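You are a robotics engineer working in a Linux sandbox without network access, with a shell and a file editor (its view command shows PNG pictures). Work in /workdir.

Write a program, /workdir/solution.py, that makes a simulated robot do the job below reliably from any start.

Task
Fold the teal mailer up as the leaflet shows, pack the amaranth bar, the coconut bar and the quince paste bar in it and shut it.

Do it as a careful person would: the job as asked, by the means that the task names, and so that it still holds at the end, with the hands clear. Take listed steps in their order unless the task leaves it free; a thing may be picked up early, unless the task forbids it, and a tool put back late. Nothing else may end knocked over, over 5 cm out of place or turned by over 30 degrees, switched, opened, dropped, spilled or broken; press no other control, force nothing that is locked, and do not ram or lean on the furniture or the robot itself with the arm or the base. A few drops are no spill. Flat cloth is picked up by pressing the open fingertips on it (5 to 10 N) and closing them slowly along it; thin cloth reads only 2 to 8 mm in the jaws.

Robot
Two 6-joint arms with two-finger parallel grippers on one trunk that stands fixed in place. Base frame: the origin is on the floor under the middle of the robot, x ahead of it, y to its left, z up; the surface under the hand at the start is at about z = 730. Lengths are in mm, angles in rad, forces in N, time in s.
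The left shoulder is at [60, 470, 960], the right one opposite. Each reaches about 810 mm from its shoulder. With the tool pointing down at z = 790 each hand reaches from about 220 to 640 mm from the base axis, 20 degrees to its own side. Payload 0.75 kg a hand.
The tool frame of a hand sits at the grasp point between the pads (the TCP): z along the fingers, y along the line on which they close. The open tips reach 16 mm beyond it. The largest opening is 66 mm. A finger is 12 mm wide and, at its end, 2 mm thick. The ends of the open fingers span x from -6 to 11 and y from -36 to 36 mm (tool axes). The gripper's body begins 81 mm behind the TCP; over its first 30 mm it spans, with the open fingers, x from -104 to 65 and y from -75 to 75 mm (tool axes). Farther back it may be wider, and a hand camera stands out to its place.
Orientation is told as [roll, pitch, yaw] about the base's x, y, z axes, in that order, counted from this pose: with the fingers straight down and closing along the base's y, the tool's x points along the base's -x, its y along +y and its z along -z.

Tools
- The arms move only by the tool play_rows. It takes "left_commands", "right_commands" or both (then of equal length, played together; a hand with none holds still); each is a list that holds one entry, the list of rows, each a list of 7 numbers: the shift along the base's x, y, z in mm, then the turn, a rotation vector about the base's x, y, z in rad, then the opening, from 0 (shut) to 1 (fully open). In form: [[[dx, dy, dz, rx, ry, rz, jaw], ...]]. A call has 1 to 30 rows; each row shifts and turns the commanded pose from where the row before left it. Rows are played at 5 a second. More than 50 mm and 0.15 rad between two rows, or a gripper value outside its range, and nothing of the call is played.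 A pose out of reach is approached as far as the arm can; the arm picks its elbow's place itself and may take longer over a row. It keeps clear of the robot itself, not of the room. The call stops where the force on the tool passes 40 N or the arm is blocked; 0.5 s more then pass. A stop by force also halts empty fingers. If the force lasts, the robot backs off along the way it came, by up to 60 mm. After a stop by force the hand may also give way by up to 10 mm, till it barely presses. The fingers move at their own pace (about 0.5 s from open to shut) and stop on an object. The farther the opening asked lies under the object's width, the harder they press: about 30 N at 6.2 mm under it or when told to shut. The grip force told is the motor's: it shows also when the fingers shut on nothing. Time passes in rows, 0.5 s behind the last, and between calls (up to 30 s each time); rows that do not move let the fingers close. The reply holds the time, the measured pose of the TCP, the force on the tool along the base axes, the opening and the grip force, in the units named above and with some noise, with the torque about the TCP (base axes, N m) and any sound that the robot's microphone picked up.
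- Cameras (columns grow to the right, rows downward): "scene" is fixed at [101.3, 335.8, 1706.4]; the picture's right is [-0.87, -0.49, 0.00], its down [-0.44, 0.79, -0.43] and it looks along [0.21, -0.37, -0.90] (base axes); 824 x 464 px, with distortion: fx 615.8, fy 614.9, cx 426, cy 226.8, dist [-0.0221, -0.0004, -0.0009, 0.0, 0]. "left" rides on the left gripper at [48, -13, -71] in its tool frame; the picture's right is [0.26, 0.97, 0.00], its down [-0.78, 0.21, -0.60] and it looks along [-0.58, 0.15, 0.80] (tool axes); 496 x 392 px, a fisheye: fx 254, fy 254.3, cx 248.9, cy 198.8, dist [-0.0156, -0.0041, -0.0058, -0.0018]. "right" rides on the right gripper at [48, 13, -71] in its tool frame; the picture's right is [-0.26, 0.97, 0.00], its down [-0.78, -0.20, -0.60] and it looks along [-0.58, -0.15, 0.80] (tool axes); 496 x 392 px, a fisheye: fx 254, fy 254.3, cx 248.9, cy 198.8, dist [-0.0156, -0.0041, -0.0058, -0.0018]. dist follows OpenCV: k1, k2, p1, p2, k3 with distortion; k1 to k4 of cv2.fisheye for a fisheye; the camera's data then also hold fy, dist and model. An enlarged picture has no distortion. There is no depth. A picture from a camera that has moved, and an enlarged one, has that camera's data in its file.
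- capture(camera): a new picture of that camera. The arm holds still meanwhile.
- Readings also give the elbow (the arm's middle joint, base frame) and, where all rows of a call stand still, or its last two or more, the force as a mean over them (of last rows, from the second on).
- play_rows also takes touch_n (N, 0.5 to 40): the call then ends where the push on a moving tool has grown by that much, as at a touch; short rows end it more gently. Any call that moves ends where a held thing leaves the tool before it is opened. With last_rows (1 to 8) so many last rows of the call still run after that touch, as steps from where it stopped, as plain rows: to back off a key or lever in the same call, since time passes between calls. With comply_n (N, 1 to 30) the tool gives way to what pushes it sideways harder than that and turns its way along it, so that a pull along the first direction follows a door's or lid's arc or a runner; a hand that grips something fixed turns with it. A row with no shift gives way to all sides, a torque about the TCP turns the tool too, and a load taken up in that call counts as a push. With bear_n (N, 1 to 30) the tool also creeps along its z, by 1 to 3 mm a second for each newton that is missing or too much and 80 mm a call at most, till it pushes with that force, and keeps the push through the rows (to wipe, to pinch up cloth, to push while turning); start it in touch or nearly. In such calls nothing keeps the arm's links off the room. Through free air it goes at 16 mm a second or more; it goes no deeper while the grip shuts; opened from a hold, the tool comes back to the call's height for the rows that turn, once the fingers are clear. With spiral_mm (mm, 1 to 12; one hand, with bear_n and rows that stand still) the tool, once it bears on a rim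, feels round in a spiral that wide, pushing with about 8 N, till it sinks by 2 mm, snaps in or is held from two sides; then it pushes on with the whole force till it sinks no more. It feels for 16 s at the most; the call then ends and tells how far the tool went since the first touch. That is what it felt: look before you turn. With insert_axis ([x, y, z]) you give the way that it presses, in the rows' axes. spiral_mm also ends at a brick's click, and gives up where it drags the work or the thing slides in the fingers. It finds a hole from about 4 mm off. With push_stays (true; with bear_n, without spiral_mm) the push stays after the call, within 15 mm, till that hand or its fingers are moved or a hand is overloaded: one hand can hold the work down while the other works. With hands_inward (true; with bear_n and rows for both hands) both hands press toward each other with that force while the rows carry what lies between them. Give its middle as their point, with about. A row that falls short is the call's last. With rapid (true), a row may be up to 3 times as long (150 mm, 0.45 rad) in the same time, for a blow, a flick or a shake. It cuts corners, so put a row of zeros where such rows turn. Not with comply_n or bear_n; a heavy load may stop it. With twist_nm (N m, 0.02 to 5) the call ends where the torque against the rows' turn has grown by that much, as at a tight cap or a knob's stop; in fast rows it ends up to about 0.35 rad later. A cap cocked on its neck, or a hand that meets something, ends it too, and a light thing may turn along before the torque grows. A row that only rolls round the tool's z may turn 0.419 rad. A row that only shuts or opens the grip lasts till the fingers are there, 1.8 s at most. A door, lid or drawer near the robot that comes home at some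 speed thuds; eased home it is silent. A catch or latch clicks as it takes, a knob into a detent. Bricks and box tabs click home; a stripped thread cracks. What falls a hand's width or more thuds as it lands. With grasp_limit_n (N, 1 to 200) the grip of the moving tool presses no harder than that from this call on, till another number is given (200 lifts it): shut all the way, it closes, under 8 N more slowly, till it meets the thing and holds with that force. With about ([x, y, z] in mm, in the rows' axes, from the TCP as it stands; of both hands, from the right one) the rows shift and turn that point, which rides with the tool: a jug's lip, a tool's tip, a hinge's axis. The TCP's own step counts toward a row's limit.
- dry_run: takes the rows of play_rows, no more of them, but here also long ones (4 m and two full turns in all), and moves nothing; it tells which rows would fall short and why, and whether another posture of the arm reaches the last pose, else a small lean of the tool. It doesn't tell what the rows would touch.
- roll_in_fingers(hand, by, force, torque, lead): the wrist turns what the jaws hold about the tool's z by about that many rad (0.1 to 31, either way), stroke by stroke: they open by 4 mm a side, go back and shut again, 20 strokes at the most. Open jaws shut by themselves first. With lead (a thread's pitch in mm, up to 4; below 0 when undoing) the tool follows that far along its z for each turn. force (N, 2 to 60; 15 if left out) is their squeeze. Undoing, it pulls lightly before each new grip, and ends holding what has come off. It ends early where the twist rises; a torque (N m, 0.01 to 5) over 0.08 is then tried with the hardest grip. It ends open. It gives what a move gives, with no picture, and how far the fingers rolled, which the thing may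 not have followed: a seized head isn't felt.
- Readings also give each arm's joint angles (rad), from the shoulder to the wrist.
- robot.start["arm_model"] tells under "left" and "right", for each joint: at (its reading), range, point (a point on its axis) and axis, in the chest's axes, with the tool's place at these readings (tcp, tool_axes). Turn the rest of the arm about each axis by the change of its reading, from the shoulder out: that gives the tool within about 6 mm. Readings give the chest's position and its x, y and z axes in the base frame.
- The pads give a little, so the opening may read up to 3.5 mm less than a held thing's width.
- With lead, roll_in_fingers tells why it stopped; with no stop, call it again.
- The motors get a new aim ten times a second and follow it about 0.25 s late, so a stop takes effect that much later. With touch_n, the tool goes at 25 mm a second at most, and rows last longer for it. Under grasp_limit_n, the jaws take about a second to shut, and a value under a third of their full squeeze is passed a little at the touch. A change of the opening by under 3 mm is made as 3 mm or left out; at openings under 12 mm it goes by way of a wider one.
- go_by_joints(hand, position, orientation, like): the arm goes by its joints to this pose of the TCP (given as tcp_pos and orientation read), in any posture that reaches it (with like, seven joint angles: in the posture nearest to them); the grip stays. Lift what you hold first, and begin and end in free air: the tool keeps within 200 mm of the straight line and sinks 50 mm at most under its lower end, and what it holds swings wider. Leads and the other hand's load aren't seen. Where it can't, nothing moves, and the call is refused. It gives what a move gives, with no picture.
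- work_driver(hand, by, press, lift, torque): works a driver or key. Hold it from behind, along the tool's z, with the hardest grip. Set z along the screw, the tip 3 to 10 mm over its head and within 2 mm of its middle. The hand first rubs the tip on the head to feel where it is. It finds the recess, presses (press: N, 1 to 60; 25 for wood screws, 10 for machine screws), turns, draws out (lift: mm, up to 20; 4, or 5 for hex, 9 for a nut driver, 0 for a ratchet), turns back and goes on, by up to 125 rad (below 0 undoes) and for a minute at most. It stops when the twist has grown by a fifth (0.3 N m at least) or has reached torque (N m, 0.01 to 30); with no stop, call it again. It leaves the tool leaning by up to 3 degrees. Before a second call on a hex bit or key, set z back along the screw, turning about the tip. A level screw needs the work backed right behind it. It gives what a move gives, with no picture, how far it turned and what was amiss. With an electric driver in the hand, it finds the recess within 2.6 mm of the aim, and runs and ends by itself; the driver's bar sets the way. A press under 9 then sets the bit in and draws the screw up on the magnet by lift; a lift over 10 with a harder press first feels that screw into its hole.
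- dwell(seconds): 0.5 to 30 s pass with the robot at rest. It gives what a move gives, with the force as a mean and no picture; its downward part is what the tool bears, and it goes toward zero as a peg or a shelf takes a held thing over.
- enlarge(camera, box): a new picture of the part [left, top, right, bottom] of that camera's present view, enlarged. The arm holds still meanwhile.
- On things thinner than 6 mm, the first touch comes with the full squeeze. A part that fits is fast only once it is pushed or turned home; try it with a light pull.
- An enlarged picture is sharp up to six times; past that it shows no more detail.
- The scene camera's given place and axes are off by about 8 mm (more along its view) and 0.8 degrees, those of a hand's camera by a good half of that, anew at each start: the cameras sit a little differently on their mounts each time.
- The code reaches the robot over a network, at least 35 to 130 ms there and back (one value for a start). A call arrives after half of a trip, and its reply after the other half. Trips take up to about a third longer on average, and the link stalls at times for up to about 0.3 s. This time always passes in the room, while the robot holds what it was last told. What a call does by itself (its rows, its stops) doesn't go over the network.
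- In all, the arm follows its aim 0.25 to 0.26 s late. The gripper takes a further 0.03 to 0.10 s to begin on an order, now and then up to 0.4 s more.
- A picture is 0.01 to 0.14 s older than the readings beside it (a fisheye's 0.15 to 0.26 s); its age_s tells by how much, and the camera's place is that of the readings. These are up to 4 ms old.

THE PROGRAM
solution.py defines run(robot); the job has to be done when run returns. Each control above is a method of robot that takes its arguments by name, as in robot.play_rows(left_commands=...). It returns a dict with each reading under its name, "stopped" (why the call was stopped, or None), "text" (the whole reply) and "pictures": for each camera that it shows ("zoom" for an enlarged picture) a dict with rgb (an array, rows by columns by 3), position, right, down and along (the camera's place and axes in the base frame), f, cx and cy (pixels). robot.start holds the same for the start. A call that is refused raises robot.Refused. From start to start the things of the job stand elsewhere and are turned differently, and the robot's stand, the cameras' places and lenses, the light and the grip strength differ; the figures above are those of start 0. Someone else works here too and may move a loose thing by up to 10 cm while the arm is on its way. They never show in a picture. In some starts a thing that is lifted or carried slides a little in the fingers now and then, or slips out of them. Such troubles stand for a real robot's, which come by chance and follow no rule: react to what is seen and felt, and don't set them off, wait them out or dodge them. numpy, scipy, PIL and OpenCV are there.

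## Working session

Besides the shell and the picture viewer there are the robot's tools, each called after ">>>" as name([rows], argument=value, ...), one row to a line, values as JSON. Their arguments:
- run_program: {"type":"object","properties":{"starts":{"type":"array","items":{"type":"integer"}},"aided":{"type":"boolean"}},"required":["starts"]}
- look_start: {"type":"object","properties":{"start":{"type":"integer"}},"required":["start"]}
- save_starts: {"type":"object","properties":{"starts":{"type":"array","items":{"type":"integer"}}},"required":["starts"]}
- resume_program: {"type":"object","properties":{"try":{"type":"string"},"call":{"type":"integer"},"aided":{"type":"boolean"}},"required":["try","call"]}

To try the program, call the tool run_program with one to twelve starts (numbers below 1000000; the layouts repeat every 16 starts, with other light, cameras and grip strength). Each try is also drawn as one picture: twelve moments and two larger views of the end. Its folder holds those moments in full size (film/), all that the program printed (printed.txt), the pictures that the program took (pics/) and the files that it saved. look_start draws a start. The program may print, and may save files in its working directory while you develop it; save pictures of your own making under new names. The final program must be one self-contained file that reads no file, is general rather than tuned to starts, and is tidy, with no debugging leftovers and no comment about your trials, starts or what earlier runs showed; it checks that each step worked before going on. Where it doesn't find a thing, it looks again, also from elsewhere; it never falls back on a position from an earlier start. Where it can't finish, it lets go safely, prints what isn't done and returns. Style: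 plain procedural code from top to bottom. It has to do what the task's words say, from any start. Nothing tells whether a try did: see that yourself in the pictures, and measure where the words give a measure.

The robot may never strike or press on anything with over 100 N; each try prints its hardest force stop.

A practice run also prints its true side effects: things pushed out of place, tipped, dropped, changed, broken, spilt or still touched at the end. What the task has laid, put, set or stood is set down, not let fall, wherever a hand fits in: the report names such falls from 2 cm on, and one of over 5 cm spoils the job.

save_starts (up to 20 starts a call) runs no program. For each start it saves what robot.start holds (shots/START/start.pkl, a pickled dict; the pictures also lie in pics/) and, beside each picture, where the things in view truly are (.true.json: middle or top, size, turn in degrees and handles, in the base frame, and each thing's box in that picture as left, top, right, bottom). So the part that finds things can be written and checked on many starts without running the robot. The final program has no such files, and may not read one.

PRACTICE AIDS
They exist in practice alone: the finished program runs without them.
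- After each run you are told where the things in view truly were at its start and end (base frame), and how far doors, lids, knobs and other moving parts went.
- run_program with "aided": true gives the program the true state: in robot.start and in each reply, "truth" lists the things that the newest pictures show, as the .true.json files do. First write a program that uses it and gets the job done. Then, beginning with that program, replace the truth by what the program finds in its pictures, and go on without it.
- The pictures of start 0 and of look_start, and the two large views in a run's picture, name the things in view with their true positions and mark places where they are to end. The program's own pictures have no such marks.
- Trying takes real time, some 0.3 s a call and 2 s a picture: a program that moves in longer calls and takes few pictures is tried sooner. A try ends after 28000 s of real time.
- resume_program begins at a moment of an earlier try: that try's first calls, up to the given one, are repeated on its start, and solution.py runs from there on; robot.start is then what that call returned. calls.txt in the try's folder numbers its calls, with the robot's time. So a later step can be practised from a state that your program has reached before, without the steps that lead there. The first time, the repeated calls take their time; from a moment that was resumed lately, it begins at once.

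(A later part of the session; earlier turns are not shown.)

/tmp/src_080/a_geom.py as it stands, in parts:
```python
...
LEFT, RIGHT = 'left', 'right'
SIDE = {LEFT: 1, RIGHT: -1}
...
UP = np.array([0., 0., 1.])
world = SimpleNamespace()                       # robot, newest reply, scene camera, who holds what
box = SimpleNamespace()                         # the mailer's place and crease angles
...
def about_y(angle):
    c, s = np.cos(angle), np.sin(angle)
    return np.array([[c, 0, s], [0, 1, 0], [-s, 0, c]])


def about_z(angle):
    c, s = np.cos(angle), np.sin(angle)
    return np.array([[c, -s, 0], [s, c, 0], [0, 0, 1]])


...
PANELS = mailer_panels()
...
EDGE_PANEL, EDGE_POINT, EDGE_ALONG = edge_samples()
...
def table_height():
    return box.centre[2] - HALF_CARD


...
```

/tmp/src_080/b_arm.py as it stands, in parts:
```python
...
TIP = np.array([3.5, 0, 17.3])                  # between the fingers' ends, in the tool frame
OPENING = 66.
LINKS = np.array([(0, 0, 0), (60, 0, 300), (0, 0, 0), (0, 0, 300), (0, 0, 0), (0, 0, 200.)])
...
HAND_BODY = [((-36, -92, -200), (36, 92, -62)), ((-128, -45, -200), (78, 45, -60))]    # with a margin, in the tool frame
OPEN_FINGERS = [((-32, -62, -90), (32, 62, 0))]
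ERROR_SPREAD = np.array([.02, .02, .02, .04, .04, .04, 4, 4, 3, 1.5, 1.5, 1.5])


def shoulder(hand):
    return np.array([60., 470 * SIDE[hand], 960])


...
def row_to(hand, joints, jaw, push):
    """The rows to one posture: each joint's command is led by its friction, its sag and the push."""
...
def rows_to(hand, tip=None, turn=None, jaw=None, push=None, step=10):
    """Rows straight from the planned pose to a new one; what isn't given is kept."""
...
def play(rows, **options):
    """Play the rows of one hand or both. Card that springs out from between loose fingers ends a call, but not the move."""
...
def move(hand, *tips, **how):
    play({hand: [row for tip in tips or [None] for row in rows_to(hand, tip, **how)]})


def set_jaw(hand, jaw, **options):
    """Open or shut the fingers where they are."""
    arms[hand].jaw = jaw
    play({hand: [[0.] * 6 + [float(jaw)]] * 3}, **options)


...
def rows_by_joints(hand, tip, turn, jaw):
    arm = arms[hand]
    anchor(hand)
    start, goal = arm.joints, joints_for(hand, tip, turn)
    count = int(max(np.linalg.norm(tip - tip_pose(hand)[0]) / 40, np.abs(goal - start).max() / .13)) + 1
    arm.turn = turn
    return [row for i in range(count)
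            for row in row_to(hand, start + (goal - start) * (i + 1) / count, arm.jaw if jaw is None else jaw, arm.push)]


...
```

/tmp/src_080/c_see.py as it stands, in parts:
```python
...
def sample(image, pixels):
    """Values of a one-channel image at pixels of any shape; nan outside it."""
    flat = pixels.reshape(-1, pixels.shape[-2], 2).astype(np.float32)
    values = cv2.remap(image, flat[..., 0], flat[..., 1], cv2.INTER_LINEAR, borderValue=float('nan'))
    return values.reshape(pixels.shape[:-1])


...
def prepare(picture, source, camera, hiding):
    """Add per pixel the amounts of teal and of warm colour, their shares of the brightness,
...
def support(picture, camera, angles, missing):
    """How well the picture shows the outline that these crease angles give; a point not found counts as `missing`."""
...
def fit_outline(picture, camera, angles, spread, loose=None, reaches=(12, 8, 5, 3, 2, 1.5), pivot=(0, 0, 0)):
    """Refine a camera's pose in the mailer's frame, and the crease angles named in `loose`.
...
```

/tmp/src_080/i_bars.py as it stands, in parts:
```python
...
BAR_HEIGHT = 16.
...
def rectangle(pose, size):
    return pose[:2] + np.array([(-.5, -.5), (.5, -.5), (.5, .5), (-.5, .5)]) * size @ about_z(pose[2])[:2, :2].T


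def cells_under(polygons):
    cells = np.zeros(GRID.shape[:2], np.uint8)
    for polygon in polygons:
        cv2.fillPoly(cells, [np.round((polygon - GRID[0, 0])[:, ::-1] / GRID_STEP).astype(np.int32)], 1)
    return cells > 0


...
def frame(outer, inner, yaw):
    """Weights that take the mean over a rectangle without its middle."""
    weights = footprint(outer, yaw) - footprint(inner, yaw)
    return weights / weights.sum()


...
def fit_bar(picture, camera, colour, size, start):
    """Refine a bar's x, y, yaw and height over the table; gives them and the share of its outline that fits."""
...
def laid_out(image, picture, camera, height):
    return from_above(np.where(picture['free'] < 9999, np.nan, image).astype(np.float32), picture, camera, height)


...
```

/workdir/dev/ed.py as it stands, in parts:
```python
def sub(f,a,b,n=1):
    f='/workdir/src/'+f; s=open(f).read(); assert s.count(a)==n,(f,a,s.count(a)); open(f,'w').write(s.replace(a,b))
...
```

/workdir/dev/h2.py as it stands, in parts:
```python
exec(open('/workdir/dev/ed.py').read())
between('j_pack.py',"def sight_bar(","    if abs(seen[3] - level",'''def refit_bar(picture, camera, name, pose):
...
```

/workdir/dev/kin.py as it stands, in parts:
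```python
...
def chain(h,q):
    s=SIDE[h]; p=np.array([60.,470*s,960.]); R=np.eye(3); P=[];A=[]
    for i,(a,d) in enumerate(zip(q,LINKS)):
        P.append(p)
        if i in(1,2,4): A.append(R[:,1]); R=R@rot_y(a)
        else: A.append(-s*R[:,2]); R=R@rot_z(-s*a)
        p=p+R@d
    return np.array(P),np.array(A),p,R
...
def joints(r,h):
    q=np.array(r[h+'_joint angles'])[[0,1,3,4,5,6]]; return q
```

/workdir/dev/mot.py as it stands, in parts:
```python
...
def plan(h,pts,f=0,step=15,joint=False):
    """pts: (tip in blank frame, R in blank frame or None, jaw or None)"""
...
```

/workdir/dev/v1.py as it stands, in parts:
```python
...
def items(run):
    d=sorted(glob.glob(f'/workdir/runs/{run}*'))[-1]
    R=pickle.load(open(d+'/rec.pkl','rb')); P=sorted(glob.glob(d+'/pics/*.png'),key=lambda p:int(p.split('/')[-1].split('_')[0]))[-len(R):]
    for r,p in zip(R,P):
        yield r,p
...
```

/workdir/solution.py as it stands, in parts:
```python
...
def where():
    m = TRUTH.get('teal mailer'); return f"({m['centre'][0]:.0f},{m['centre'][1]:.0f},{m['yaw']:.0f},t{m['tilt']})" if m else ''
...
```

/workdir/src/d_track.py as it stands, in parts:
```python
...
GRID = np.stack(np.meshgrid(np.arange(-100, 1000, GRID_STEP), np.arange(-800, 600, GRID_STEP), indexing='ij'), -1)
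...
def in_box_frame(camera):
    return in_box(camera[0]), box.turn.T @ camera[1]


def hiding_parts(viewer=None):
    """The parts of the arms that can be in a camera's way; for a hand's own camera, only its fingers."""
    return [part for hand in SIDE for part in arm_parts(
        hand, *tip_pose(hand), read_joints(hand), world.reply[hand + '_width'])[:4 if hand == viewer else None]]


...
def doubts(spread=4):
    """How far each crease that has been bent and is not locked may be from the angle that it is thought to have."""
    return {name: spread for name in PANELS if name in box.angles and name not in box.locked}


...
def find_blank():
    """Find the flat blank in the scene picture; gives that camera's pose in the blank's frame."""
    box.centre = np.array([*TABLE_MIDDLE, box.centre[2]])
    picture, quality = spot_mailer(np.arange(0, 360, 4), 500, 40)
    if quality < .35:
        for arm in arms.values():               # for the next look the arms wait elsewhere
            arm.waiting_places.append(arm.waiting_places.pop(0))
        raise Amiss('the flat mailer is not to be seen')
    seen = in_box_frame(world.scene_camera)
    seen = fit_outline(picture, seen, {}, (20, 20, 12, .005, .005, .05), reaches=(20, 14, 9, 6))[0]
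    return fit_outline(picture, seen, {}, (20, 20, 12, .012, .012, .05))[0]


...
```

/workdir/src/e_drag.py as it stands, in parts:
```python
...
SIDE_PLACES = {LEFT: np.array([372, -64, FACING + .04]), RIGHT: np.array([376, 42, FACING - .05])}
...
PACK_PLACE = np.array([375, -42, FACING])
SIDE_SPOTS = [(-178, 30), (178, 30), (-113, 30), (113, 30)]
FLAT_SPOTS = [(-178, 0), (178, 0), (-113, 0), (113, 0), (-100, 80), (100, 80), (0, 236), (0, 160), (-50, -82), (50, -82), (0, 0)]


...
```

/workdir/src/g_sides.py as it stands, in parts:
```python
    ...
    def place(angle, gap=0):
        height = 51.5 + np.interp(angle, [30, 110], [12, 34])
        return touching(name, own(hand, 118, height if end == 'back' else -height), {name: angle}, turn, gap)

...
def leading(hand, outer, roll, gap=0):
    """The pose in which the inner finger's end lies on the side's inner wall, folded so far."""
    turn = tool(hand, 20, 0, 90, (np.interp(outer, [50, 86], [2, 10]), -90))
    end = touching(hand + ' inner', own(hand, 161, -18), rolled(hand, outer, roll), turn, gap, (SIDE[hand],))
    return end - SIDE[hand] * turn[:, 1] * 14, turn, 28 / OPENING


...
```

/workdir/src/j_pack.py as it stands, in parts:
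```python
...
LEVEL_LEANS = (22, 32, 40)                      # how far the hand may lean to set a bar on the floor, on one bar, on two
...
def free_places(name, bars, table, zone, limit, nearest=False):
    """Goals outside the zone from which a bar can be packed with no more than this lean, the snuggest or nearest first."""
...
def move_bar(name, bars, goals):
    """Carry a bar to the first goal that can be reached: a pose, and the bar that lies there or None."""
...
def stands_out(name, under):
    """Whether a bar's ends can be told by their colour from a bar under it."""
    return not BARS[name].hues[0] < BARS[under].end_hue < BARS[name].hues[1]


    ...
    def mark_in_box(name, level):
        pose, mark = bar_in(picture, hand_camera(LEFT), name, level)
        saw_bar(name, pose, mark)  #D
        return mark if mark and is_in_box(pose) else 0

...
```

```bash
cd /workdir; cat src/j_pack.py src/k_main.py; cat dev/harness.py dev/g1.py
```

```text
def seek_bars(names):
    """Look over the table till these bars are seen; gives the pose and mark of each that is, and the maps of bare table."""
    found, maps = {}, []
    for x, y, lean, side in OUTLOOKS:
        travel(LEFT, np.array([x, y, 990. - lean]), leaning(lean, side, side), 1)
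        picture, camera = hand_view(LEFT)
        maps.append(bare_table(picture, camera))
        for name in names:
            pose, mark = bar_in(picture, camera, name, level_of(name))
            if mark > found.get(name, (0, 0))[1]:
                found[name] = pose[:3], mark
        if len(maps) > 1 and all(found.get(name, (0, 0))[1] > 1 for name in names):
            break
    return found, maps


def find_bars():
    """The poses of the bars that lie open on the table, and the cells of bare table."""
    names = [name for name in BARS if name not in [*world.packed, *world.set_on.values()]]
    found, maps = seek_bars(names)
    if not found:
        world.set_on.clear()
        raise Amiss(f'the {" and the ".join(names)} can not be seen')
    bars = {}
    for name in sorted(found, key=lambda name: -found[name][1]):        # of two that overlap, the clearer is on top
        if not any((bar_cells(name, found[name][0], -12) & bar_cells(other, bars[other], -12)).any() for other in bars):
            bars[name] = found[name][0]
    world.bar_points = np.array([(*point, table_height() + (level_of(name) + 1) * BAR_HEIGHT)
                                 for name, pose in bars.items() for point in GRID[bar_cells(name, pose, 0)][::5]])
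    return bars, table_top(maps)


def table_top(maps):
    """The largest bare patch in these maps, with what lies on it."""
    bare = np.nansum(maps, 0) > .6 * np.isfinite(maps).sum(0)
    bare = cv2.morphologyEx(bare.astype(np.uint8), cv2.MORPH_OPEN, np.ones((7, 7), np.uint8))
    labels = cv2.connectedComponents(cv2.morphologyEx(bare, cv2.MORPH_CLOSE, np.ones((3, 3), np.uint8)))[1]
    return labels == np.bincount(labels[labels > 0], minlength=1).argmax()


# ---------------------------------------------------------------- moving the bars

OPEN_BOX = {'front': 86, 'back': 90, 'lid': -42, 'tuck': 85, 'left wing': 95, 'right wing': 95,
            **latched(LEFT), **latched(RIGHT), **{name: 90 for name in PANELS if 'ear' in name}}
OPEN_BOX_POINTS = edge_points(OPEN_BOX)[0][::5] @ about_z(FACING).T + [*PACK_PLACE[:2], TABLE]
LEVEL_LEANS = (22, 32, 40)                      # how far the hand may lean to set a bar on the floor, on one bar, on two
PLATFORM_POINTS = np.array([(x, y, 833) for x in (130, 168) for y in range(-300, 401, 25)], float)
# Ways to take a bar, the plainest first: the hand's lean along it, its lean beside it, and how far it is askew.
GRIPS = sorted(product(range(0, 41, 8), range(-10, 11, 5), (0, 12, -12, 24, -24)), key=lambda grip: np.abs(grip) @ (1, 3, 2.5))
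CARRY_HEIGHT = 79.                              # of the fingertips, for a bar to pass over the box's wall
GRIP_HEIGHT = 2.5                               # of the fingertips' lowest corner over a bar's underside


def work_zone():
    """The cells that the blank will cover on its way, and the fingers beside its left edge."""
    stations = [(*box.centre[:2], FACING - off_place(TUCK_PLACE)[1]), TUCK_PLACE, FRONT_PLACE, EAR_PLACE]
    poses = np.vstack([np.linspace(start, end, 16) for start, end in zip(stations, stations[1:])])
    return cells_under([pose[:2] + panel.outline @ about_z(pose[2])[:2, :2].T for pose in poses for panel in PANELS.values()]
                       + [rectangle(SIDE_PLACES[LEFT] + (-35, 222, 0), (40, 40))])


def bar_turn(pose, lean, side_lean=0):
    """The hand across a bar, leant along it and beside it towards the shoulder."""
    home = np.degrees(np.arctan2(*(shoulder(LEFT)[:2] - pose[:2])[::-1]))
    along, across = (home + (np.degrees(pose[2]) + turn - home + 90) % 180 - 90 for turn in (0, 90))
    return tilt(side_lean, across) @ leaning(lean, along, along)


def grip_point(place, turn, level):
    """Where the fingertips are when they hold a bar whose middle is over this place."""
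    foot = np.array([*place[:2], table_height() + level * BAR_HEIGHT + GRIP_HEIGHT])
    return foot + turn[:, 2] * [4, 4, 0] - toe(turn, .55) * UP


def can_take(pose, turn, obstacles, level=0):
    tip = grip_point(pose, turn, level)
    return (in_easy_reach(LEFT, tip, turn) and in_easy_reach(LEFT, tip - 90 * turn[:, 2], turn)
            and is_clear(HAND_BODY + OPEN_FINGERS, tip, turn, np.vstack([obstacles, PLATFORM_POINTS])))


def packing_lean(pose):
    """The least lean at which a bar can be taken beside the open box and set down in it."""
    return next((lean for lean in range(14, 41, 2) if can_take(pose, bar_turn(pose, lean), OPEN_BOX_POINTS)), 99)


def free_places(name, bars, table, zone, limit, nearest=False):
    """Goals outside the zone from which a bar can be packed with no more than this lean, the snuggest or nearest first."""
    size, places = BARS[name].size, []
    staying = [other for other in bars if other != name or name in world.set_on]
    barred = (zone | ~(table | bar_cells(name, bars[name], 24)) | (GRID[..., 0] < PLATFORM)
              | cells_under([rectangle(bars[other], BARS[other].size + (8, 30)) for other in staying]))
    for yaw in np.radians(np.arange(0, 180, 15)):
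        free = summed(barred, footprint(size + 26, yaw)) < 1
        worth = (-np.linalg.norm(GRID - bars[name][:2], axis=2) if nearest
                 else summed(barred, footprint(size + 50, yaw)))
        places += [(worth[cell], *GRID[cell], yaw) for cell in zip(*np.nonzero(free))
                   if np.linalg.norm(GRID[cell] - shoulder(LEFT)[:2]) < 670]
    for _, *pose in sorted(places, reverse=True)[:1500]:
        if packing_lean(np.array(pose)) <= limit:
            yield np.array(pose), None


def carrying_turns(name, pose, goal, level):
    """The least leant turns with which the hand can take a bar and set it down at the goal, or None.

    A bar that is taken askew lines up with the fingers about half way."""
    obstacles = edge_points(box.angles)[0][::5] @ box.turn.T + box.centre
    for lean, side_lean, skew in GRIPS:
        askew = pose + (0, 0, np.radians(skew))
        turn = bar_turn(askew, lean, side_lean)
        if can_take(pose, turn, obstacles, level_of(name)):
            turned = about_z(heading(bar_turn(goal, 0)) - heading(bar_turn(askew, 0)) + np.radians(skew) / 2) @ turn
            if can_take(goal, turned, obstacles, level):
                return turn, turned
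    return None


def refit_bar(picture, camera, name, pose):
    """A bar's outline, fitted from the pose that it was last seen in; glare can wash out its colours, but leaves that."""
    return fit_bar(picture, camera, bar_colour(picture, name), BARS[name].size, pose)


def sight_bar(name, pose, turn):
    """Look at a bar from where the hand will come down on it; gives its exact pose and how many bars high it lies."""
    level = level_of(name)
    for distance in (90, 60, 130):
        travel(LEFT, grip_point(pose, turn, level) - distance * turn[:, 2], turn, 1)
        arms[LEFT].offset = np.zeros(3)
        picture, camera = hand_view(LEFT)
        seen, mark = bar_in(picture, camera, name, level)
        saw_bar(name, seen, mark)  #D
        if not mark:
            seen, mark = refit_bar(picture, camera, name, np.append(pose, level * BAR_HEIGHT))
            saw_bar(name, seen, mark)  #D
        if mark > .7 and np.linalg.norm(seen[:2] - pose[:2]) < 25 and abs(np.sin(seen[2] - pose[2])) < .3:
            break
    else:
        raise Amiss(f'the {name} is no longer where it was seen')
    if abs(seen[3] - level * BAR_HEIGHT) > .55 * BAR_HEIGHT:
        level = max(round(seen[3] / BAR_HEIGHT), 0)
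        world.set_on.pop(name, None)
    arms[LEFT].offset = np.clip(level * BAR_HEIGHT - seen[3], -5, 5) * UP
    return np.array([*seen[:2], pose[2] + np.arctan(np.tan(seen[2] - pose[2]))]), level


def room_beside(name, bars):
    """How much room the other bars leave for a finger on either side of this one's middle."""
    cells = cells_under([rectangle(bars[other], BARS[other].size) for other in bars
                         if other != name and level_of(other) >= level_of(name)])
    along, across = np.abs((GRID[cells] - bars[name][:2]) @ about_z(bars[name][2])[:2, :2]).T
    return across[along < 24].min(initial=99) - BARS[name].size[1] / 2


def reach_round_bar(name, pose, level, tip, turn, gap):
    """Bring the open fingers down on both sides of a bar, if a last look shows it still there."""
    size = BARS[name].size
    place_tip(LEFT, tip - 30 * turn[:, 2], turn, (size[1] + 2 * gap) / OPENING, tries=1)
    fitting = refit_bar(*hand_view(LEFT), name, np.append(pose, level * BAR_HEIGHT))[1]
    note(stamp(), '  close look', name[:3], round(fitting, 2), 'gap', round(gap))  #D
    if fitting < .55:
        raise Amiss(f'the {name} has been moved')
    place_tip(LEFT, tip + 4 * UP, tries=1)
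    note(stamp(), '  beside', np.round(tip_pose(LEFT)[0] - tip))  #D
    if tip_pose(LEFT)[0][2] > tip[2] + 11:
        raise Amiss(f'the fingers do not get down beside the {name}')
    set_jaw(LEFT, (size[1] + 2 * min(gap, 6)) / OPENING)        # leant sideways, a wide open finger would stand on the table
    place_tip(LEFT, tip)


def take_bar(name, bars, turn):
    """Grip a bar by its long sides; gives how many bar heights higher than usual that is.

    On a stack the fingers keep well above the bar under it, but go lower each time that they miss."""
    seen, level = sight_bar(name, bars[name], turn)
    turn, higher = about_z(seen[2] - bars[name][2]) @ turn, max(.28 - .4 * world.misses, -1) if level else 0
    tip = grip_point(seen, turn, level + higher)
    reach_round_bar(name, seen, level, tip, turn, np.clip(room_beside(name, bars) - 8, 5, 13))
    world.carried, world.last_taken, world.taken_at = name, name, (tip, turn)
    set_jaw(LEFT, 0, grasp_limit_n=BARS[name].grip)
    if world.reply['left_width'] > BARS[name].size[1] + 2:      # a finger that drags on the table stalls
        note('STALLED', world.reply['left_width'])  #D
        lift(LEFT, 3)
        set_jaw(LEFT, 0)
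    bar_shot(name, 'gripped')  #D
    world.misses = 0 if holds_bar() else world.misses + 1
    check_load()
    world.set_on.pop(name, None)
    return max(higher, 0)


def holds_bar():
    return world.reply['left_gripper_force'] > 1.2 and world.reply['left_width'] > BARS[world.carried].size[1] - 10


def check_load():
    if not holds_bar():
        raise Amiss(f'the {world.carried} is not in the fingers')


def let_go_bar():
    set_jaw(LEFT, (BARS[world.carried].size[1] + 8) / OPENING)
    world.carried = None


def set_down(tip):
    """Lower the carried bar till it stands, open the fingers a little and leave straight upward."""
    place_tip(LEFT, tip + 7 * UP, tries=1, step=10)
    check_load()
    touch_down(LEFT, tip + UP, .5)
    bar_shot(world.carried, 'down')  #D
    name = world.carried  #D
    let_go_bar()
    lift(LEFT, table_height() + 92 - tip[2], 12)
    bar_shot(name, 'left')  #D


def move_bar(name, bars, goals):
    """Carry a bar to the first goal that can be reached: a pose, and the bar that lies there or None."""
    for goal, under in goals:
        level = level_of(under) + 1 if under else 0
        turns = carrying_turns(name, bars[name], goal, level)
        if turns:
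            break
    else:
        raise Amiss(f'there is no handy place for the {name}')
    if under:
        goal, below = sight_bar(under, goal, turns[1])
        level = below + 1
    higher = take_bar(name, bars, turns[0])
    tip, height = grip_point(goal, turns[1], level + higher), 16 + BAR_HEIGHT * (1 + max(map(level_of, BARS)))
    lift(LEFT, height, 12)
    move(LEFT, tip + (height - level * BAR_HEIGHT) * UP, turn=turns[1], step=16)
    set_down(tip)
    if under:
        world.set_on[name] = under


def stands_out(name, under):
    """Whether a bar's ends can be told by their colour from a bar under it."""
    return not BARS[name].hues[0] < BARS[under].end_hue < BARS[name].hues[1]


def clear_work_zone():
    """Set the bars that are in the blank's way aside: on the table where there is room, else on another bar."""
    zone = work_zone()
    for _ in range(2 * len(BARS)):
        bars, table = find_bars()
        in_way = [name for name in bars if (zone & bar_cells(name, bars[name], 10)).any()]
        if not in_way:
            return stand_aside(LEFT)
        name = max(in_way, key=lambda name: (room_beside(name, bars) >= 12, bars[name][0]))
        move_bar(name, bars, chain(free_places(name, bars, table, zone, LEVEL_LEANS[0]),
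                                   [(bars[other], other) for other in bars if other not in in_way and stands_out(name, other)],
                                   free_places(name, bars, table, zone, LEVEL_LEANS[-1])))
    raise Amiss('bars are still in the way')


def take_next_bar(limit):
    """Take the bar that lies handiest; if it needs more lean than this, first bring it nearer.

    Gives the hand's lean and how much higher than usual it grips."""
    for _ in range(3):
        bars, table = find_bars()
        name = min(bars, key=lambda name: (room_beside(name, bars) < 12, packing_lean(bars[name])))
        lean = packing_lean(bars[name])
        if lean <= limit:
            return lean, take_bar(name, bars, bar_turn(bars[name], lean))
        zone = cells_under([rectangle(np.append(box.centre[:2], 0), (420, 260))])
        move_bar(name, bars, free_places(name, bars, table, zone, 18, nearest=True))
    raise Amiss('no bar lies handy')


def is_in_box(pose):
    return (np.abs(in_box(np.append(pose[:2], 0))[:2]) < (50, 40)).all()


def look_into_box():
    """Measure the open box from over it; if the bar last taken is seen to lie on top in it, it counts as packed."""
    travel(LEFT, at(-30, -22, 105), tool(LEFT, 18, 0, 0), 1)
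    picture = look(LEFT)

    def mark_in_box(name, level):
        pose, mark = bar_in(picture, hand_camera(LEFT), name, level)
        saw_bar(name, pose, mark)  #D
        return mark if mark and is_in_box(pose) else 0

    name, level = world.last_taken, len(world.packed)
    if name and name not in world.packed and mark_in_box(name, level) > (level and mark_in_box(world.packed[-1], level - 1)):
        world.packed.append(name)


def pack_bar(level):
    """Set one more bar in the middle of the box, on the `level` bars that are there."""
    beside_box = at(-150, -22, 120), tool(LEFT, 18, 0, 0), 1
    travel(LEFT, *beside_box)
    look_into_box()
    offset = arms[LEFT].offset
    travel(LEFT, *beside_box)
    if len(world.packed) > level:
        return
    lean, higher = take_next_bar(LEVEL_LEANS[level])
    name, turn, arms[LEFT].offset = world.carried, tool(LEFT, lean, 0, 0), offset
    lift(LEFT, table_height() + CARRY_HEIGHT - tip_pose(LEFT)[0][2], 14)
    along = .4 * lean                           # the more the hand leans, the farther it keeps from the left wing
    move(LEFT, at(-150, -22, CARRY_HEIGHT), at(along - 5, -18, CARRY_HEIGHT), turn=turn, step=16)
    tip = grip_point(at(along, -2, 0), turn, level + higher) + 2 * HALF_CARD * UP
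    place_tip(LEFT, np.array([*tip[:2], box.centre[2] + 66]), tries=1)
    set_down(tip)
    look_into_box()
    travel(LEFT, *beside_box)
    if name not in world.packed:
        note('NOT SEEN IN BOX')  #D
        if any(mark > 1 and not is_in_box(pose) for pose, mark in seek_bars([name])[0].values()):
            raise Amiss(f'the {name} is not in the box')
        world.packed.append(name)


# ---------------------------------------------------------------- the job

STEPS = [('find the mailer', survey),
         ('make room on the table', clear_work_zone),
         ('crease the tuck flap', crease_tuck),
         ('lift the lid off the table', lift_back),
         ('raise the front', raise_front),
         ('raise the back', raise_back),
         ('fold the right back ear', fold_ear, RIGHT, 'back'),
         ('fold the right front ear', fold_ear, RIGHT, 'front'),
         ('fold the left back ear', fold_ear, LEFT, 'back'),
         ('fold the left front ear', fold_ear, LEFT, 'front'),
         ('set the back upright', straighten_back, LEFT),
         ('raise the left side', raise_side, LEFT),
         ('roll the left side over', roll_side, LEFT),
         ('lean the lid clear of the right side', lean_lid),
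         ('raise the right side', raise_side, RIGHT),
         ('roll the right side over', roll_side, RIGHT),
         ('fold the right wing', fold_wing, RIGHT),
         ('fold the left wing', fold_wing, LEFT),
         ('open the lid wide', open_lid),
         ('pack the first bar', pack_bar, 0),
         ('pack the second bar', pack_bar, 1),
         ('pack the third bar', pack_bar, 2),
         ('shut the lid', shut_lid)]


def clear_hands():
    """Let go of everything, a bar where it was taken, and bring both hands out of the way."""
    for hand in SIDE:
        resync(hand)
        arms[hand].turn = tip_pose(hand)[1]
    if world.carried and holds_bar():
        tip, turn = world.taken_at
        move(LEFT, np.array([*tip_pose(LEFT)[0][:2], table_height() + CARRY_HEIGHT]))
        move(LEFT, np.array([*tip[:2], table_height() + CARRY_HEIGHT]), turn=turn, step=16)
        set_down(tip)
    elif world.carried:
        let_go_bar()
    for hand in sorted(SIDE, key=lambda hand: hand == world.holder):
        if 1 < world.reply[hand + '_width'] < 36:
            set_jaw(hand, (world.reply[hand + '_width'] + 22) / OPENING)
        if tip_pose(hand)[0][2] < table_height() + 150:
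            draw_back(hand, 100)
        if np.linalg.norm(in_box(tip_pose(hand)[0])[:2]) < 200 and box.angles.get('back', 0) > 45:
            stand_by(hand)
    world.holder = None
    stand_aside()


def attempt(goal, step, *details):
    """Do a step; if something is amiss, clear the hands, find the mailer anew and try again."""
    for again in range(5):
        try:
            if again:
                clear_hands()
                find_again(130, 30, unsure_creases())
            step(*details)
            return True
        except (Amiss, world.robot.Refused) as trouble:
            print(f'{goal}: {trouble}')
            amiss(goal, trouble)  #D
    return False


def run(robot):
    begin(robot)
    for done, step in enumerate(STEPS):
        if not attempt(*step):
            attempt('let go', clear_hands)
            print('Not done:', '; '.join(goal for goal, *_ in STEPS[done:]))
            return

# ---- dev harness
import builtins, pickle, traceback, copy
np.set_printoptions(precision=1, suppress=True, linewidth=220)
_log = open('log.txt', 'w'); TRUTH = {}; REC = []; LEADLOG = []
def note(*a): builtins.print(*a, file=_log, flush=True)
SHORT = {'back wall': 'back', 'front wall': 'front', 'lid': 'lid', 'tuck flap': 'tuck'}
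for _h in SIDE:
    for _c, _d in (('outer wall', 'outer'), ('wall top', 'top'), ('inner wall', 'inner'), ('front ear', 'front ear'), ('back ear', 'back ear'), ('lid wing', 'wing')): SHORT[_h + ' ' + _c] = _h + ' ' + _d
def true_angles(): return {SHORT[k[12:]]: t['now'] for k, t in TRUTH.items() if 'now' in t and k[12:] in SHORT}
class Spy:
    def __init__(s, r, n=0):
        s.r, s.n, s.start, s.Refused = r, n, r.start, r.Refused; s.keep(r.start)
    def keep(s, r):
        for t in r.get('truth') or []: TRUTH[t['name']] = t
    def __getattr__(s, k):
        def f(**kw):
            s.n += 1; r = getattr(s.r, k)(**kw); s.keep(r)
            if k in ('capture', 'enlarge'):
                cam = kw['camera']
                try: pose = world.scene_camera if cam == 'scene' else hand_camera(cam)
                except Exception: pose = None
                REC.append(dict(n=s.n, kind=k, cam=cam, pose=pose, box=copy.deepcopy(vars(box)), truth=copy.deepcopy(TRUTH), fresh=[t['name'] for t in r.get('truth') or []], tips={h: tip_pose(h) for h in SIDE}, jaws={h: arms[h].jaw for h in SIDE}))
            else:
                for l in r['text'].split('\n'):
                    if 'out of reach' in l or not l.startswith(('left', 'right', 'chest', 'clock', 'stops so')) and l.strip(): note('  TEXT', s.n, l[:200])
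            return r
        return f
def short(a): return ' '.join(f"{''.join(w[0] for w in k.split()[:-1]).upper()}{k.split()[-1]}={v:.0f}" for k, v in a.items() if abs(v) > 1.5)
def brief(a): return ' '.join(f"{''.join(w[0] for w in k.split()[:-1]).upper()}{k.split()[-1]}={v:.0f}" for k, v in a.items())
def where():
    m = TRUTH.get('teal mailer'); return f"({m['centre'][0]:.0f},{m['centre'][1]:.0f},{m['yaw']:.0f},t{m['tilt']})" if m else ''
def changed(keys=()):
    a, told = true_angles(), vars(world).setdefault('told', {}); c = {k: v for k, v in a.items() if abs(v - told.get(k, 0)) > 1.5 or k in keys}; told.update(c); return brief(c)
def stamp(): return f'[{world.robot.n} t={world.reply["clock"]:.0f}]'
def tell(tag=''): note(stamp(), tag, f'est ({box.centre[0]:.0f},{box.centre[1]:.0f},{np.degrees(heading(box.turn)):.0f})', where(), changed())
def looked(hand, fitting, share, moved, angles):
    a = true_angles(); note(stamp(), ' look', hand[0], fitting, round(share, 2), np.round(moved).astype(int), where(), changed(), '| err', brief({k: angles.get(k, 0) - v for k, v in a.items() if abs(angles.get(k, 0) - v) > 5}))
SHOTS = True
def shot(hand, tag, keys=()):
    if SHOTS: time.sleep(.2); world.robot.capture(camera=hand)
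    note(stamp(), ' ', tag, changed(keys), where(), 'tip', np.round(in_box(tip_pose(hand)[0])).astype(int), 'miss', np.round((tip_pose(hand)[0] - tip_pose(hand, arms[hand].joints)[0]) @ box.turn).astype(int), 'F', np.round(np.array(world.reply[hand + '_ft_force']) @ box.turn).astype(int), 'w', world.reply[hand + '_width'])
def bar_true(name):
    t = TRUTH.get(name); return f"true {[round(v) for v in t['centre']]} {t['yaw']:.0f} t{t['tilt']}" if t else ''
def saw_bar(name, seen, mark): note(stamp(), ' saw', name[:3], *([np.round(seen[[0, 1, 3]]), round(np.degrees(seen[2]))] if mark else []), round(mark, 2), bar_true(name))
def bar_shot(name, tag):
    if SHOTS: time.sleep(.2); world.robot.capture(camera=LEFT)
    note(stamp(), ' ', name[:3], tag, bar_true(name), 'tip', np.round(tip_pose(LEFT)[0]), 'w', world.reply['left_width'], 'g', world.reply['left_gripper_force'], where(), changed())
class Halt(Exception): pass
MAXAMISS = 99
def amiss(goal, trouble):
    note(stamp(), 'AMISS', goal, '|', str(trouble)[:150], '| at', [f.name for f in traceback.extract_tb(trouble.__traceback__)][1:4]); world.amisses = vars(world).get('amisses', 0) + 1
    if world.amisses > MAXAMISS: raise Halt()
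def checkpoint(name):
    w = {k: v for k, v in vars(world).items() if k not in ('robot', 'reply', 'amisses')}
    pickle.dump(dict(world=w, box=vars(box), arms={h: vars(a) for h, a in arms.items()}, n=world.robot.n, truth=TRUTH), open(name + '.pkl', 'wb')); note('CHECKPOINT', name, 'after call', world.robot.n, 'clock', world.reply['clock'])
def resume(robot, path):
    d = pickle.load(open('/workdir/runs/' + path + '.pkl', 'rb')); TRUTH.update(d['truth'])
    vars(world).update(d['world']); vars(box).update(d['box'])
    for h in arms: vars(arms[h]).update(d['arms'][h])
    world.robot, world.reply = robot, robot.start; robot.n = d['n']
def steps(first=0, last=99):
    for i, step in list(enumerate(STEPS))[first:last + 1]:
        note('STEP', i, step[0])
        if not attempt(*step): return note('FAILED', i)
        checkpoint(f's{i + 1}')
    note('END', stamp(), where(), short(true_angles()))
def run(robot):
    try: body(Spy(robot))
    except Halt: note('HALTED')
    except Exception: note(traceback.format_exc())
    finally: pickle.dump(REC, open('rec.pkl', 'wb'))
import os
START = int(os.getcwd().split('start')[-1].split('_')[0])
def cheat():
    m = TRUTH['teal mailer']; box.centre = np.array([*m['centre'][:2], box.centre[2]]); box.turn = about_z(np.radians(m['yaw'])); box.angles = {k: v for k, v in true_angles().items() if abs(v) > 1.5}
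MAXAMISS = 5
def body(robot):
    begin(robot)
    steps()
```

```bash
cd /workdir; cp -r src /tmp/src_082
cat > dev/head.txt <<'EOF'
"""Fold the teal mailer, pack the three bars in it and shut it.

The mailer is known as a set of panels joined by creases. Its outline is fitted to the cameras' pictures
before and after each fold, which tells where it lies and how far each crease is bent. One hand holds it
down while the other folds, and each crease is bent farther than needed, since the card springs back.
Lengths are in mm and forces in N; crease angles and leans are in degrees, other angles in rad.
"""
EOF
cat > dev/final.py <<'EOF'
import glob, re, ast
parts = []
for f in sorted(glob.glob('/workdir/src/[a-y]_*.py')):
    lines = [l for l in open(f).read().split('\n') if not l.rstrip().endswith('#D')]
    parts.append('\n'.join(lines).strip('\n'))
text = open('/workdir/dev/head.txt').read() + '\n\n\n'.join(parts) + '\n'
open('/workdir/solution.py', 'w').write(text)
tree = ast.parse(text)
top = [n.name for n in tree.body if isinstance(n, (ast.FunctionDef, ast.ClassDef))]
for n in tree.body:
    if isinstance(n, ast.Assign):
        top += [x.id for t in n.targets for x in ast.walk(t) if isinstance(x, ast.Name)]
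    if isinstance(n, (ast.Import, ast.ImportFrom)):
        top += [a.asname or a.name for a in n.names]
loads = [x.id for x in ast.walk(tree) if isinstance(x, ast.Name) and isinstance(x.ctx, ast.Load)]
print('unused top:', [t for t in top if t not in loads])
import builtins
stores = {x.id for x in ast.walk(tree) if isinstance(x, ast.Name) and isinstance(x.ctx, ast.Store)} | {a.arg for x in ast.walk(tree) if isinstance(x, ast.arguments) for a in x.args + x.kwonlyargs + [v for v in (x.vararg, x.kwarg) if v]} | {x.name for x in ast.walk(tree) if isinstance(x, (ast.FunctionDef, ast.ExceptHandler))}
print('undefined:', {l for l in loads if l not in stores and l not in top and not hasattr(builtins, l)})
for fn in tree.body:
    if isinstance(fn, ast.FunctionDef):
        ld = {x.id for x in ast.walk(fn) if isinstance(x, ast.Name) and isinstance(x.ctx, ast.Load)}
        st = {x.id for x in ast.walk(fn) if isinstance(x, ast.Name) and isinstance(x.ctx, ast.Store)} | {a.arg for x in ast.walk(fn) if isinstance(x, ast.arguments) for a in x.args}
        if st - ld - {'_'}: print('unused in', fn.name, st - ld - {'_'})
ats = [(x.value.id, x.attr, isinstance(x.ctx, ast.Load)) for x in ast.walk(tree) if isinstance(x, ast.Attribute) and isinstance(x.value, ast.Name) and x.value.id in ('world', 'box')]
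print('attrs never read:', {(a, b) for a, b, l in ats if not l} - {(a, b) for a, b, l in ats if l})
L = text.split('\n')
print(len(L), 'lines; >120:', sum(len(l) > 120 for l in L), '>130:', [i + 1 for i, l in enumerate(L) if len(l) > 130])
EOF
python3 dev/final.py; python3 -m pyflakes solution.py 2>&1 | head; awk 'length>120 {print FILENAME": "FNR": "length}' solution.py | wc -l
```

```text
unused top: ['run']
undefined: set()
unused in crease_tuck {'angle'}
attrs never read: set()
2145 lines; >120: 35 >130: [487, 1409]
python3.13: No module named pyflakes
35
```

```bash
cd /workdir; awk 'length>120 && !/#D$/ {print FILENAME":"FNR": "$0}' src/*.py
```

```text
src/a_geom.py:161:     """The same in the mailer's frame, and then leant to another side: told for the right hand, mirrored for the left."""
src/b_arm.py:11: HAND_BODY = [((-36, -92, -200), (36, 92, -62)), ((-128, -45, -200), (78, 45, -60))]    # with a margin, in the tool frame
src/b_arm.py:179:     """Play the rows of one hand or both. Card that springs out from between loose fingers ends a call, but not the move."""
src/b_arm.py:228:             for row in row_to(hand, start + (goal - start) * (i + 1) / count, arm.jaw if jaw is None else jaw, arm.push)]
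src/c_see.py:49:     wrist, elbow = tip - turn @ (TIP + 200 * UP), shoulder(hand) + about_z(-SIDE[hand] * joints[0]) @ about_y(joints[1]) @ LINKS[1]
src/c_see.py:55:     """A picture's channels, with the colour cast taken out that the grey things in all pictures from this source have shown."""
src/c_see.py:87:     return np.einsum('nij,nj->ni', turns, EDGE_POINT[chosen]) + shifts, np.einsum('nij,nj->ni', turns, EDGE_ALONG[chosen])
src/c_see.py:112:     chosen = np.flatnonzero((sample(picture['free'], pixels[None])[0] > distance) & ((points - camera[0]) @ camera[1][:, 2] > 10))
src/c_see.py:135:     score = np.where(good & (np.abs(middle) < reach[:, None] + .5), fall * np.exp(-.35 * (middle / reach[:, None]) ** 2), 0)
src/d_track.py:48:     return prepare(world.robot.capture(camera='scene')['pictures']['scene'], 'scene', world.scene_camera, hiding_parts())
src/d_track.py:66:     """Seek the mailer in the scene picture, the arms out of the way; gives an enlarged picture and the match's quality."""
src/d_track.py:86:     """The creases that a mishap may have left at any angle; a side wall, once it is locked, holds the front and the back."""
src/d_track.py:92:     return max([{**angles, **choice} for choice in ({}, *choices)], key=lambda angles: support(picture, camera, angles, -.5))
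src/d_track.py:96:     """Find the mailer with the scene camera, if it may be so many mm and degrees off, and these creases at any angle."""
src/d_track.py:98:     seen, angles = fit_outline(picture, in_box_frame(world.scene_camera), box.angles, (6, 6, .01, 1e-5, 1e-5, .05), doubts())[:2]
src/e_drag.py:14: FLAT_SPOTS = [(-178, 0), (178, 0), (-113, 0), (113, 0), (-100, 80), (100, 80), (0, 236), (0, 160), (-50, -82), (50, -82), (0, 0)]
src/e_drag.py:56:     play({hand: rows_to(hand, way[0] + 3 * UP, step=12) + rows_to(hand, push=-4 * UP) for hand, (way, _) in plan.items()})
src/e_drag.py:66:     play({hand: rows_to(hand, push=np.zeros(3)) + rows_to(hand, way[-1] + 60 * UP, step=20) for hand, (way, _) in plan.items()})
src/g_sides.py:168:     """Stand an open side up with the inner finger and lead it round the wall's top, so close that the upper crease bends first."""
src/g_sides.py:172:     play({hand: [row for pose in ((50, 30), (70, 35), (86, 42)) for row in rows_to(hand, *leading(hand, *pose), step=9)]})
src/g_sides.py:198:     """Roll a side's inner wall down over the ears and pinch the two walls together till the tab clicks into the floor."""
src/g_sides.py:265:     """Press the open fingers, leant outward, on the top of this hand's side wall: edge-on, so that they can't catch in it."""
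src/i_bars.py:7: OUTLOOKS = [(440, 130, 0, 90), (440, 220, 0, 90), (520, 150, 25, 130), (320, 170, 0, 130), (450, 30, 22, 120), (300, 40, 0, 150)]
src/i_bars.py:52:                    + [(u, v, 0, np.sign(u), 0, 0) for u in (-.5, .5) for v in np.linspace(-.35, .35, 6)]) * [*size, 1, 1, 1, 1]
src/i_bars.py:108:         amount, share, yellow = (np.nan_to_num(laid_out(image, picture, camera, table_height() + (level + .7) * BAR_HEIGHT))
src/i_bars.py:119:                 pose, fitting = fit_bar(picture, camera, colour, bar.size, np.array([*GRID[cell], yaw, level * BAR_HEIGHT]))
src/j_pack.py:4:     """Look over the table till these bars are seen; gives the pose and mark of each that is, and the maps of bare table."""
src/j_pack.py:48: LEVEL_LEANS = (22, 32, 40)                      # how far the hand may lean to set a bar on the floor, on one bar, on two
src/j_pack.py:51: GRIPS = sorted(product(range(0, 41, 8), range(-10, 11, 5), (0, 12, -12, 24, -24)), key=lambda grip: np.abs(grip) @ (1, 3, 2.5))
src/j_pack.py:60:     return cells_under([pose[:2] + panel.outline @ about_z(pose[2])[:2, :2].T for pose in poses for panel in PANELS.values()]
src/j_pack.py:89:     """Goals outside the zone from which a bar can be packed with no more than this lean, the snuggest or nearest first."""
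src/j_pack.py:121:     """A bar's outline, fitted from the pose that it was last seen in; glare can wash out its colours, but leaves that."""
src/j_pack.py:168:     set_jaw(LEFT, (size[1] + 2 * min(gap, 6)) / OPENING)        # leant sideways, a wide open finger would stand on the table
src/j_pack.py:255:                                    [(bars[other], other) for other in bars if other not in in_way and stands_out(name, other)],
src/j_pack.py:290:     if name and name not in world.packed and mark_in_box(name, level) > (level and mark_in_box(world.packed[-1], level - 1)):
```

```bash
cd /workdir; cat > /tmp/wrap.py <<'EOF'
exec(open('/workdir/dev/ed.py').read())
sub('a_geom.py', '''The same in the mailer's frame, and then leant to another side: told for the right hand, mirrored for the left.''',
    '''The same in the mailer's frame, then leant to another side: told for the right hand, mirrored for the left.''')
sub('b_arm.py', '''HAND_BODY = [((-36, -92, -200), (36, 92, -62)), ((-128, -45, -200), (78, 45, -60))]    # with a margin, in the tool frame
''', '''# Blocks that enclose parts of a hand with a margin: their opposite corners in the tool frame.
HAND_BODY = [((-36, -92, -200), (36, 92, -62)), ((-128, -45, -200), (78, 45, -60))]
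''')
sub('b_arm.py', '''OPEN_FINGERS = [((-32, -62, -90), (32, 62, 0))]
ERROR_SPREAD = np.array([.02, .02, .02, .04, .04, .04, 4, 4, 3, 1.5, 1.5, 1.5])
''', '''OPEN_FINGERS = [((-32, -62, -90), (32, 62, 0))]
# How far an arm's readings may be off: its six joints, the shoulder's place and the fingertips' place.
ERROR_SPREAD = np.array([.02, .02, .02, .04, .04, .04, 4, 4, 3, 1.5, 1.5, 1.5])
''')
sub('b_arm.py', '''Play the rows of one hand or both. Card that springs out from between loose fingers ends a call, but not the move.''',
    '''Play the rows of one hand or both. Card that springs out of loose fingers ends a call, but not the move.''')
sub('b_arm.py', '''    arm.turn = turn
    return [row for i in range(count)
            for row in row_to(hand, start + (goal - start) * (i + 1) / count, arm.jaw if jaw is None else jaw, arm.push)]
''', '''    arm.turn, jaw = turn, arm.jaw if jaw is None else jaw
    return [row for i in range(count) for row in row_to(hand, start + (goal - start) * (i + 1) / count, jaw, arm.push)]
''')
sub('c_see.py', '''    wrist, elbow = tip - turn @ (TIP + 200 * UP), shoulder(hand) + about_z(-SIDE[hand] * joints[0]) @ about_y(joints[1]) @ LINKS[1]
''', '''    wrist = tip - turn @ (TIP + 200 * UP)
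    elbow = shoulder(hand) + about_z(-SIDE[hand] * joints[0]) @ about_y(joints[1]) @ LINKS[1]
''')
sub('c_see.py', '''A picture's channels, with the colour cast taken out that the grey things in all pictures from this source have shown.''',
    '''A picture's channels without the colour cast that grey things have shown in all pictures from this source.''')
sub('c_see.py', '''    return np.einsum('nij,nj->ni', turns, EDGE_POINT[chosen]) + shifts, np.einsum('nij,nj->ni', turns, EDGE_ALONG[chosen])
''', '''    points, along = (np.einsum('nij,nj->ni', turns, flat[chosen]) for flat in (EDGE_POINT, EDGE_ALONG))
    return points + shifts, along
''')
sub('c_see.py', '''    chosen = np.flatnonzero((sample(picture['free'], pixels[None])[0] > distance) & ((points - camera[0]) @ camera[1][:, 2] > 10))
''', '''    ahead = (points - camera[0]) @ camera[1][:, 2] > 10
    chosen = np.flatnonzero(ahead & (sample(picture['free'], pixels[None])[0] > distance))
''')
sub('c_see.py', '''    score = np.where(good & (np.abs(middle) < reach[:, None] + .5), fall * np.exp(-.35 * (middle / reach[:, None]) ** 2), 0)
''', '''    good &= np.abs(middle) < reach[:, None] + .5
    score = np.where(good, fall * np.exp(-.35 * (middle / reach[:, None]) ** 2), 0)
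''')
sub('d_track.py', '''    return prepare(world.robot.capture(camera='scene')['pictures']['scene'], 'scene', world.scene_camera, hiding_parts())
''', '''    picture = world.robot.capture(camera='scene')['pictures']['scene']
    return prepare(picture, 'scene', world.scene_camera, hiding_parts())
''')
sub('d_track.py', '''Seek the mailer in the scene picture, the arms out of the way; gives an enlarged picture and the match's quality.''',
    '''Seek the mailer with the scene camera, the arms aside; gives an enlarged picture and the match's quality.''')
sub('d_track.py', '''The creases that a mishap may have left at any angle; a side wall, once it is locked, holds the front and the back.''',
    '''The creases that a mishap may have left at any angle; a locked side wall holds the front and the back.''')
sub('d_track.py', '''    return max([{**angles, **choice} for choice in ({}, *choices)], key=lambda angles: support(picture, camera, angles, -.5))
''', '''    return max([{**angles, **choice} for choice in ({}, *choices)],
               key=lambda angles: support(picture, camera, angles, -.5))
''')
sub('d_track.py', '''Find the mailer with the scene camera, if it may be so many mm and degrees off, and these creases at any angle.''',
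    '''Find the mailer with the scene camera: it may be so many mm and degrees off, and these creases at any angle.''')
sub('d_track.py', '''    seen, angles = fit_outline(picture, in_box_frame(world.scene_camera), box.angles, (6, 6, .01, 1e-5, 1e-5, .05), doubts())[:2]
''', '''    seen = in_box_frame(world.scene_camera)
    seen, angles = fit_outline(picture, seen, box.angles, (6, 6, .01, 1e-5, 1e-5, .05), doubts())[:2]
''')
sub('e_drag.py', '''SIDE_SPOTS = [(-178, 30), (178, 30), (-113, 30), (113, 30)]
FLAT_SPOTS = [(-178, 0), (178, 0), (-113, 0), (113, 0), (-100, 80), (100, 80), (0, 236), (0, 160), (-50, -82), (50, -82), (0, 0)]
''', '''# Where a fingertip may press to slide it: on the flat sides, and on the wholly flat blank.
SIDE_SPOTS = [(-178, 30), (178, 30), (-113, 30), (113, 30)]
FLAT_SPOTS = [(-178, 0), (178, 0), (-113, 0), (113, 0), (-100, 80), (100, 80),
              (0, 236), (0, 160), (-50, -82), (50, -82), (0, 0)]
''')
sub('e_drag.py', '''    play({hand: rows_to(hand, way[0] + 3 * UP, step=12) + rows_to(hand, push=-4 * UP) for hand, (way, _) in plan.items()})
''', '''    play({hand: rows_to(hand, way[0] + 3 * UP, step=12) + rows_to(hand, push=-4 * UP)
          for hand, (way, _) in plan.items()})
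''')
sub('e_drag.py', '''    play({hand: rows_to(hand, push=np.zeros(3)) + rows_to(hand, way[-1] + 60 * UP, step=20) for hand, (way, _) in plan.items()})
''', '''    play({hand: rows_to(hand, push=np.zeros(3)) + rows_to(hand, way[-1] + 60 * UP, step=20)
          for hand, (way, _) in plan.items()})
''')
sub('g_sides.py', '''Stand an open side up with the inner finger and lead it round the wall's top, so close that the upper crease bends first.''',
    '''Stand an open side up with the inner finger and lead it closely round the wall's top, to bend the upper crease.''')
sub('g_sides.py', '''    play({hand: [row for pose in ((50, 30), (70, 35), (86, 42)) for row in rows_to(hand, *leading(hand, *pose), step=9)]})
''', '''    play({hand: [row for pose in ((50, 30), (70, 35), (86, 42))
                 for row in rows_to(hand, *leading(hand, *pose), step=9)]})
''')
sub('g_sides.py', '''Roll a side's inner wall down over the ears and pinch the two walls together till the tab clicks into the floor.''',
    '''Roll a side's inner wall down over the ears and pinch both walls together till the tab clicks into the floor.''')
sub('g_sides.py', '''Press the open fingers, leant outward, on the top of this hand's side wall: edge-on, so that they can't catch in it.''',
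    '''Press the open fingers, leant outward, on the top of this hand's side wall: edge-on, so as not to catch in it.''')
sub('i_bars.py', '''OUTLOOKS = [(440, 130, 0, 90), (440, 220, 0, 90), (520, 150, 25, 130), (320, 170, 0, 130), (450, 30, 22, 120), (300, 40, 0, 150)]
''', '''OUTLOOKS = [(440, 130, 0, 90), (440, 220, 0, 90), (520, 150, 25, 130),
            (320, 170, 0, 130), (450, 30, 22, 120), (300, 40, 0, 150)]
# Each bar's length and width, the grip that it bears, the range of its wrapper's hues and the hue of its ends.
''')
sub('i_bars.py', '''                   + [(u, v, 0, np.sign(u), 0, 0) for u in (-.5, .5) for v in np.linspace(-.35, .35, 6)]) * [*size, 1, 1, 1, 1]
''', '''                   + [(u, v, 0, np.sign(u), 0, 0) for u in (-.5, .5) for v in np.linspace(-.35, .35, 6)])
    rim[:, :2] *= size
''')
sub('i_bars.py', '''        amount, share, yellow = (np.nan_to_num(laid_out(image, picture, camera, table_height() + (level + .7) * BAR_HEIGHT))
''', '''        height = table_height() + (level + .7) * BAR_HEIGHT
        amount, share, yellow = (np.nan_to_num(laid_out(image, picture, camera, height))
''')
sub('i_bars.py', '''                pose, fitting = fit_bar(picture, camera, colour, bar.size, np.array([*GRID[cell], yaw, level * BAR_HEIGHT]))
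''', '''                start = np.array([*GRID[cell], yaw, level * BAR_HEIGHT])
                pose, fitting = fit_bar(picture, camera, colour, bar.size, start)
''')
sub('j_pack.py', '''Look over the table till these bars are seen; gives the pose and mark of each that is, and the maps of bare table.''',
    '''Look over the table till these bars are seen; gives the pose and mark of each that is, and maps of bare table.''')
sub('j_pack.py', '''LEVEL_LEANS = (22, 32, 40)                      # how far the hand may lean to set a bar on the floor, on one bar, on two
''', '''LEVEL_LEANS = (22, 32, 40)                      # how far the hand may lean to pack the first, second and third bar
''')
sub('j_pack.py', '''GRIPS = sorted(product(range(0, 41, 8), range(-10, 11, 5), (0, 12, -12, 24, -24)), key=lambda grip: np.abs(grip) @ (1, 3, 2.5))
''', '''GRIPS = sorted(product(range(0, 41, 8), range(-10, 11, 5), (0, 12, -12, 24, -24)),
               key=lambda grip: np.abs(grip) @ (1, 3, 2.5))
''')
sub('j_pack.py', '''    return cells_under([pose[:2] + panel.outline @ about_z(pose[2])[:2, :2].T for pose in poses for panel in PANELS.values()]
                       + [rectangle(SIDE_PLACES[LEFT] + (-35, 222, 0), (40, 40))])
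''', '''    blanks = [pose[:2] + panel.outline @ about_z(pose[2])[:2, :2].T for pose in poses for panel in PANELS.values()]
    return cells_under(blanks + [rectangle(SIDE_PLACES[LEFT] + (-35, 222, 0), (40, 40))])
''')
sub('j_pack.py', '''Goals outside the zone from which a bar can be packed with no more than this lean, the snuggest or nearest first.''',
    '''Goals outside the zone from which a bar can be packed with at most this lean, the snuggest or nearest first.''')
sub('j_pack.py', '''A bar's outline, fitted from the pose that it was last seen in; glare can wash out its colours, but leaves that.''',
    '''Fit a bar's outline from the pose that it was last seen in; that still shows where glare washes out its hues.''')
sub('j_pack.py', '''    set_jaw(LEFT, (size[1] + 2 * min(gap, 6)) / OPENING)        # leant sideways, a wide open finger would stand on the table
''', '''    set_jaw(LEFT, (size[1] + 2 * min(gap, 6)) / OPENING)        # leant sideways, a wide open finger meets the table
''')
sub('j_pack.py', '''        move_bar(name, bars, chain(free_places(name, bars, table, zone, LEVEL_LEANS[0]),
                                   [(bars[other], other) for other in bars if other not in in_way and stands_out(name, other)],
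''', '''        stacks = [(bars[other], other) for other in bars if other not in in_way and stands_out(name, other)]
        move_bar(name, bars, chain(free_places(name, bars, table, zone, LEVEL_LEANS[0]), stacks,
''')
sub('j_pack.py', '''    if name and name not in world.packed and mark_in_box(name, level) > (level and mark_in_box(world.packed[-1], level - 1)):
''', '''    if (name and name not in world.packed
            and mark_in_box(name, level) > (level and mark_in_box(world.packed[-1], level - 1))):
''')
EOF
python3 /tmp/wrap.py; awk 'length>120 && !/#D$/ {print FILENAME":"FNR": "length": "$0}' src/*.py; python3 dev/final.py; grep -n 'note(\|shot(\|tell(\|#D\|truth' solution.py; diff <(cd /tmp/src_082; cat *.py) <(cat src/*.py) | grep -c '^[<>]'
```

```text
src/g_sides.py:168: 121:     """Stand an open side up with the inner finger and lead it closely round the wall's top, to bend the upper crease."""
unused top: ['run']
undefined: set()
unused in crease_tuck {'angle'}
attrs never read: set()
2165 lines; >120: 1 >130: []
98
```

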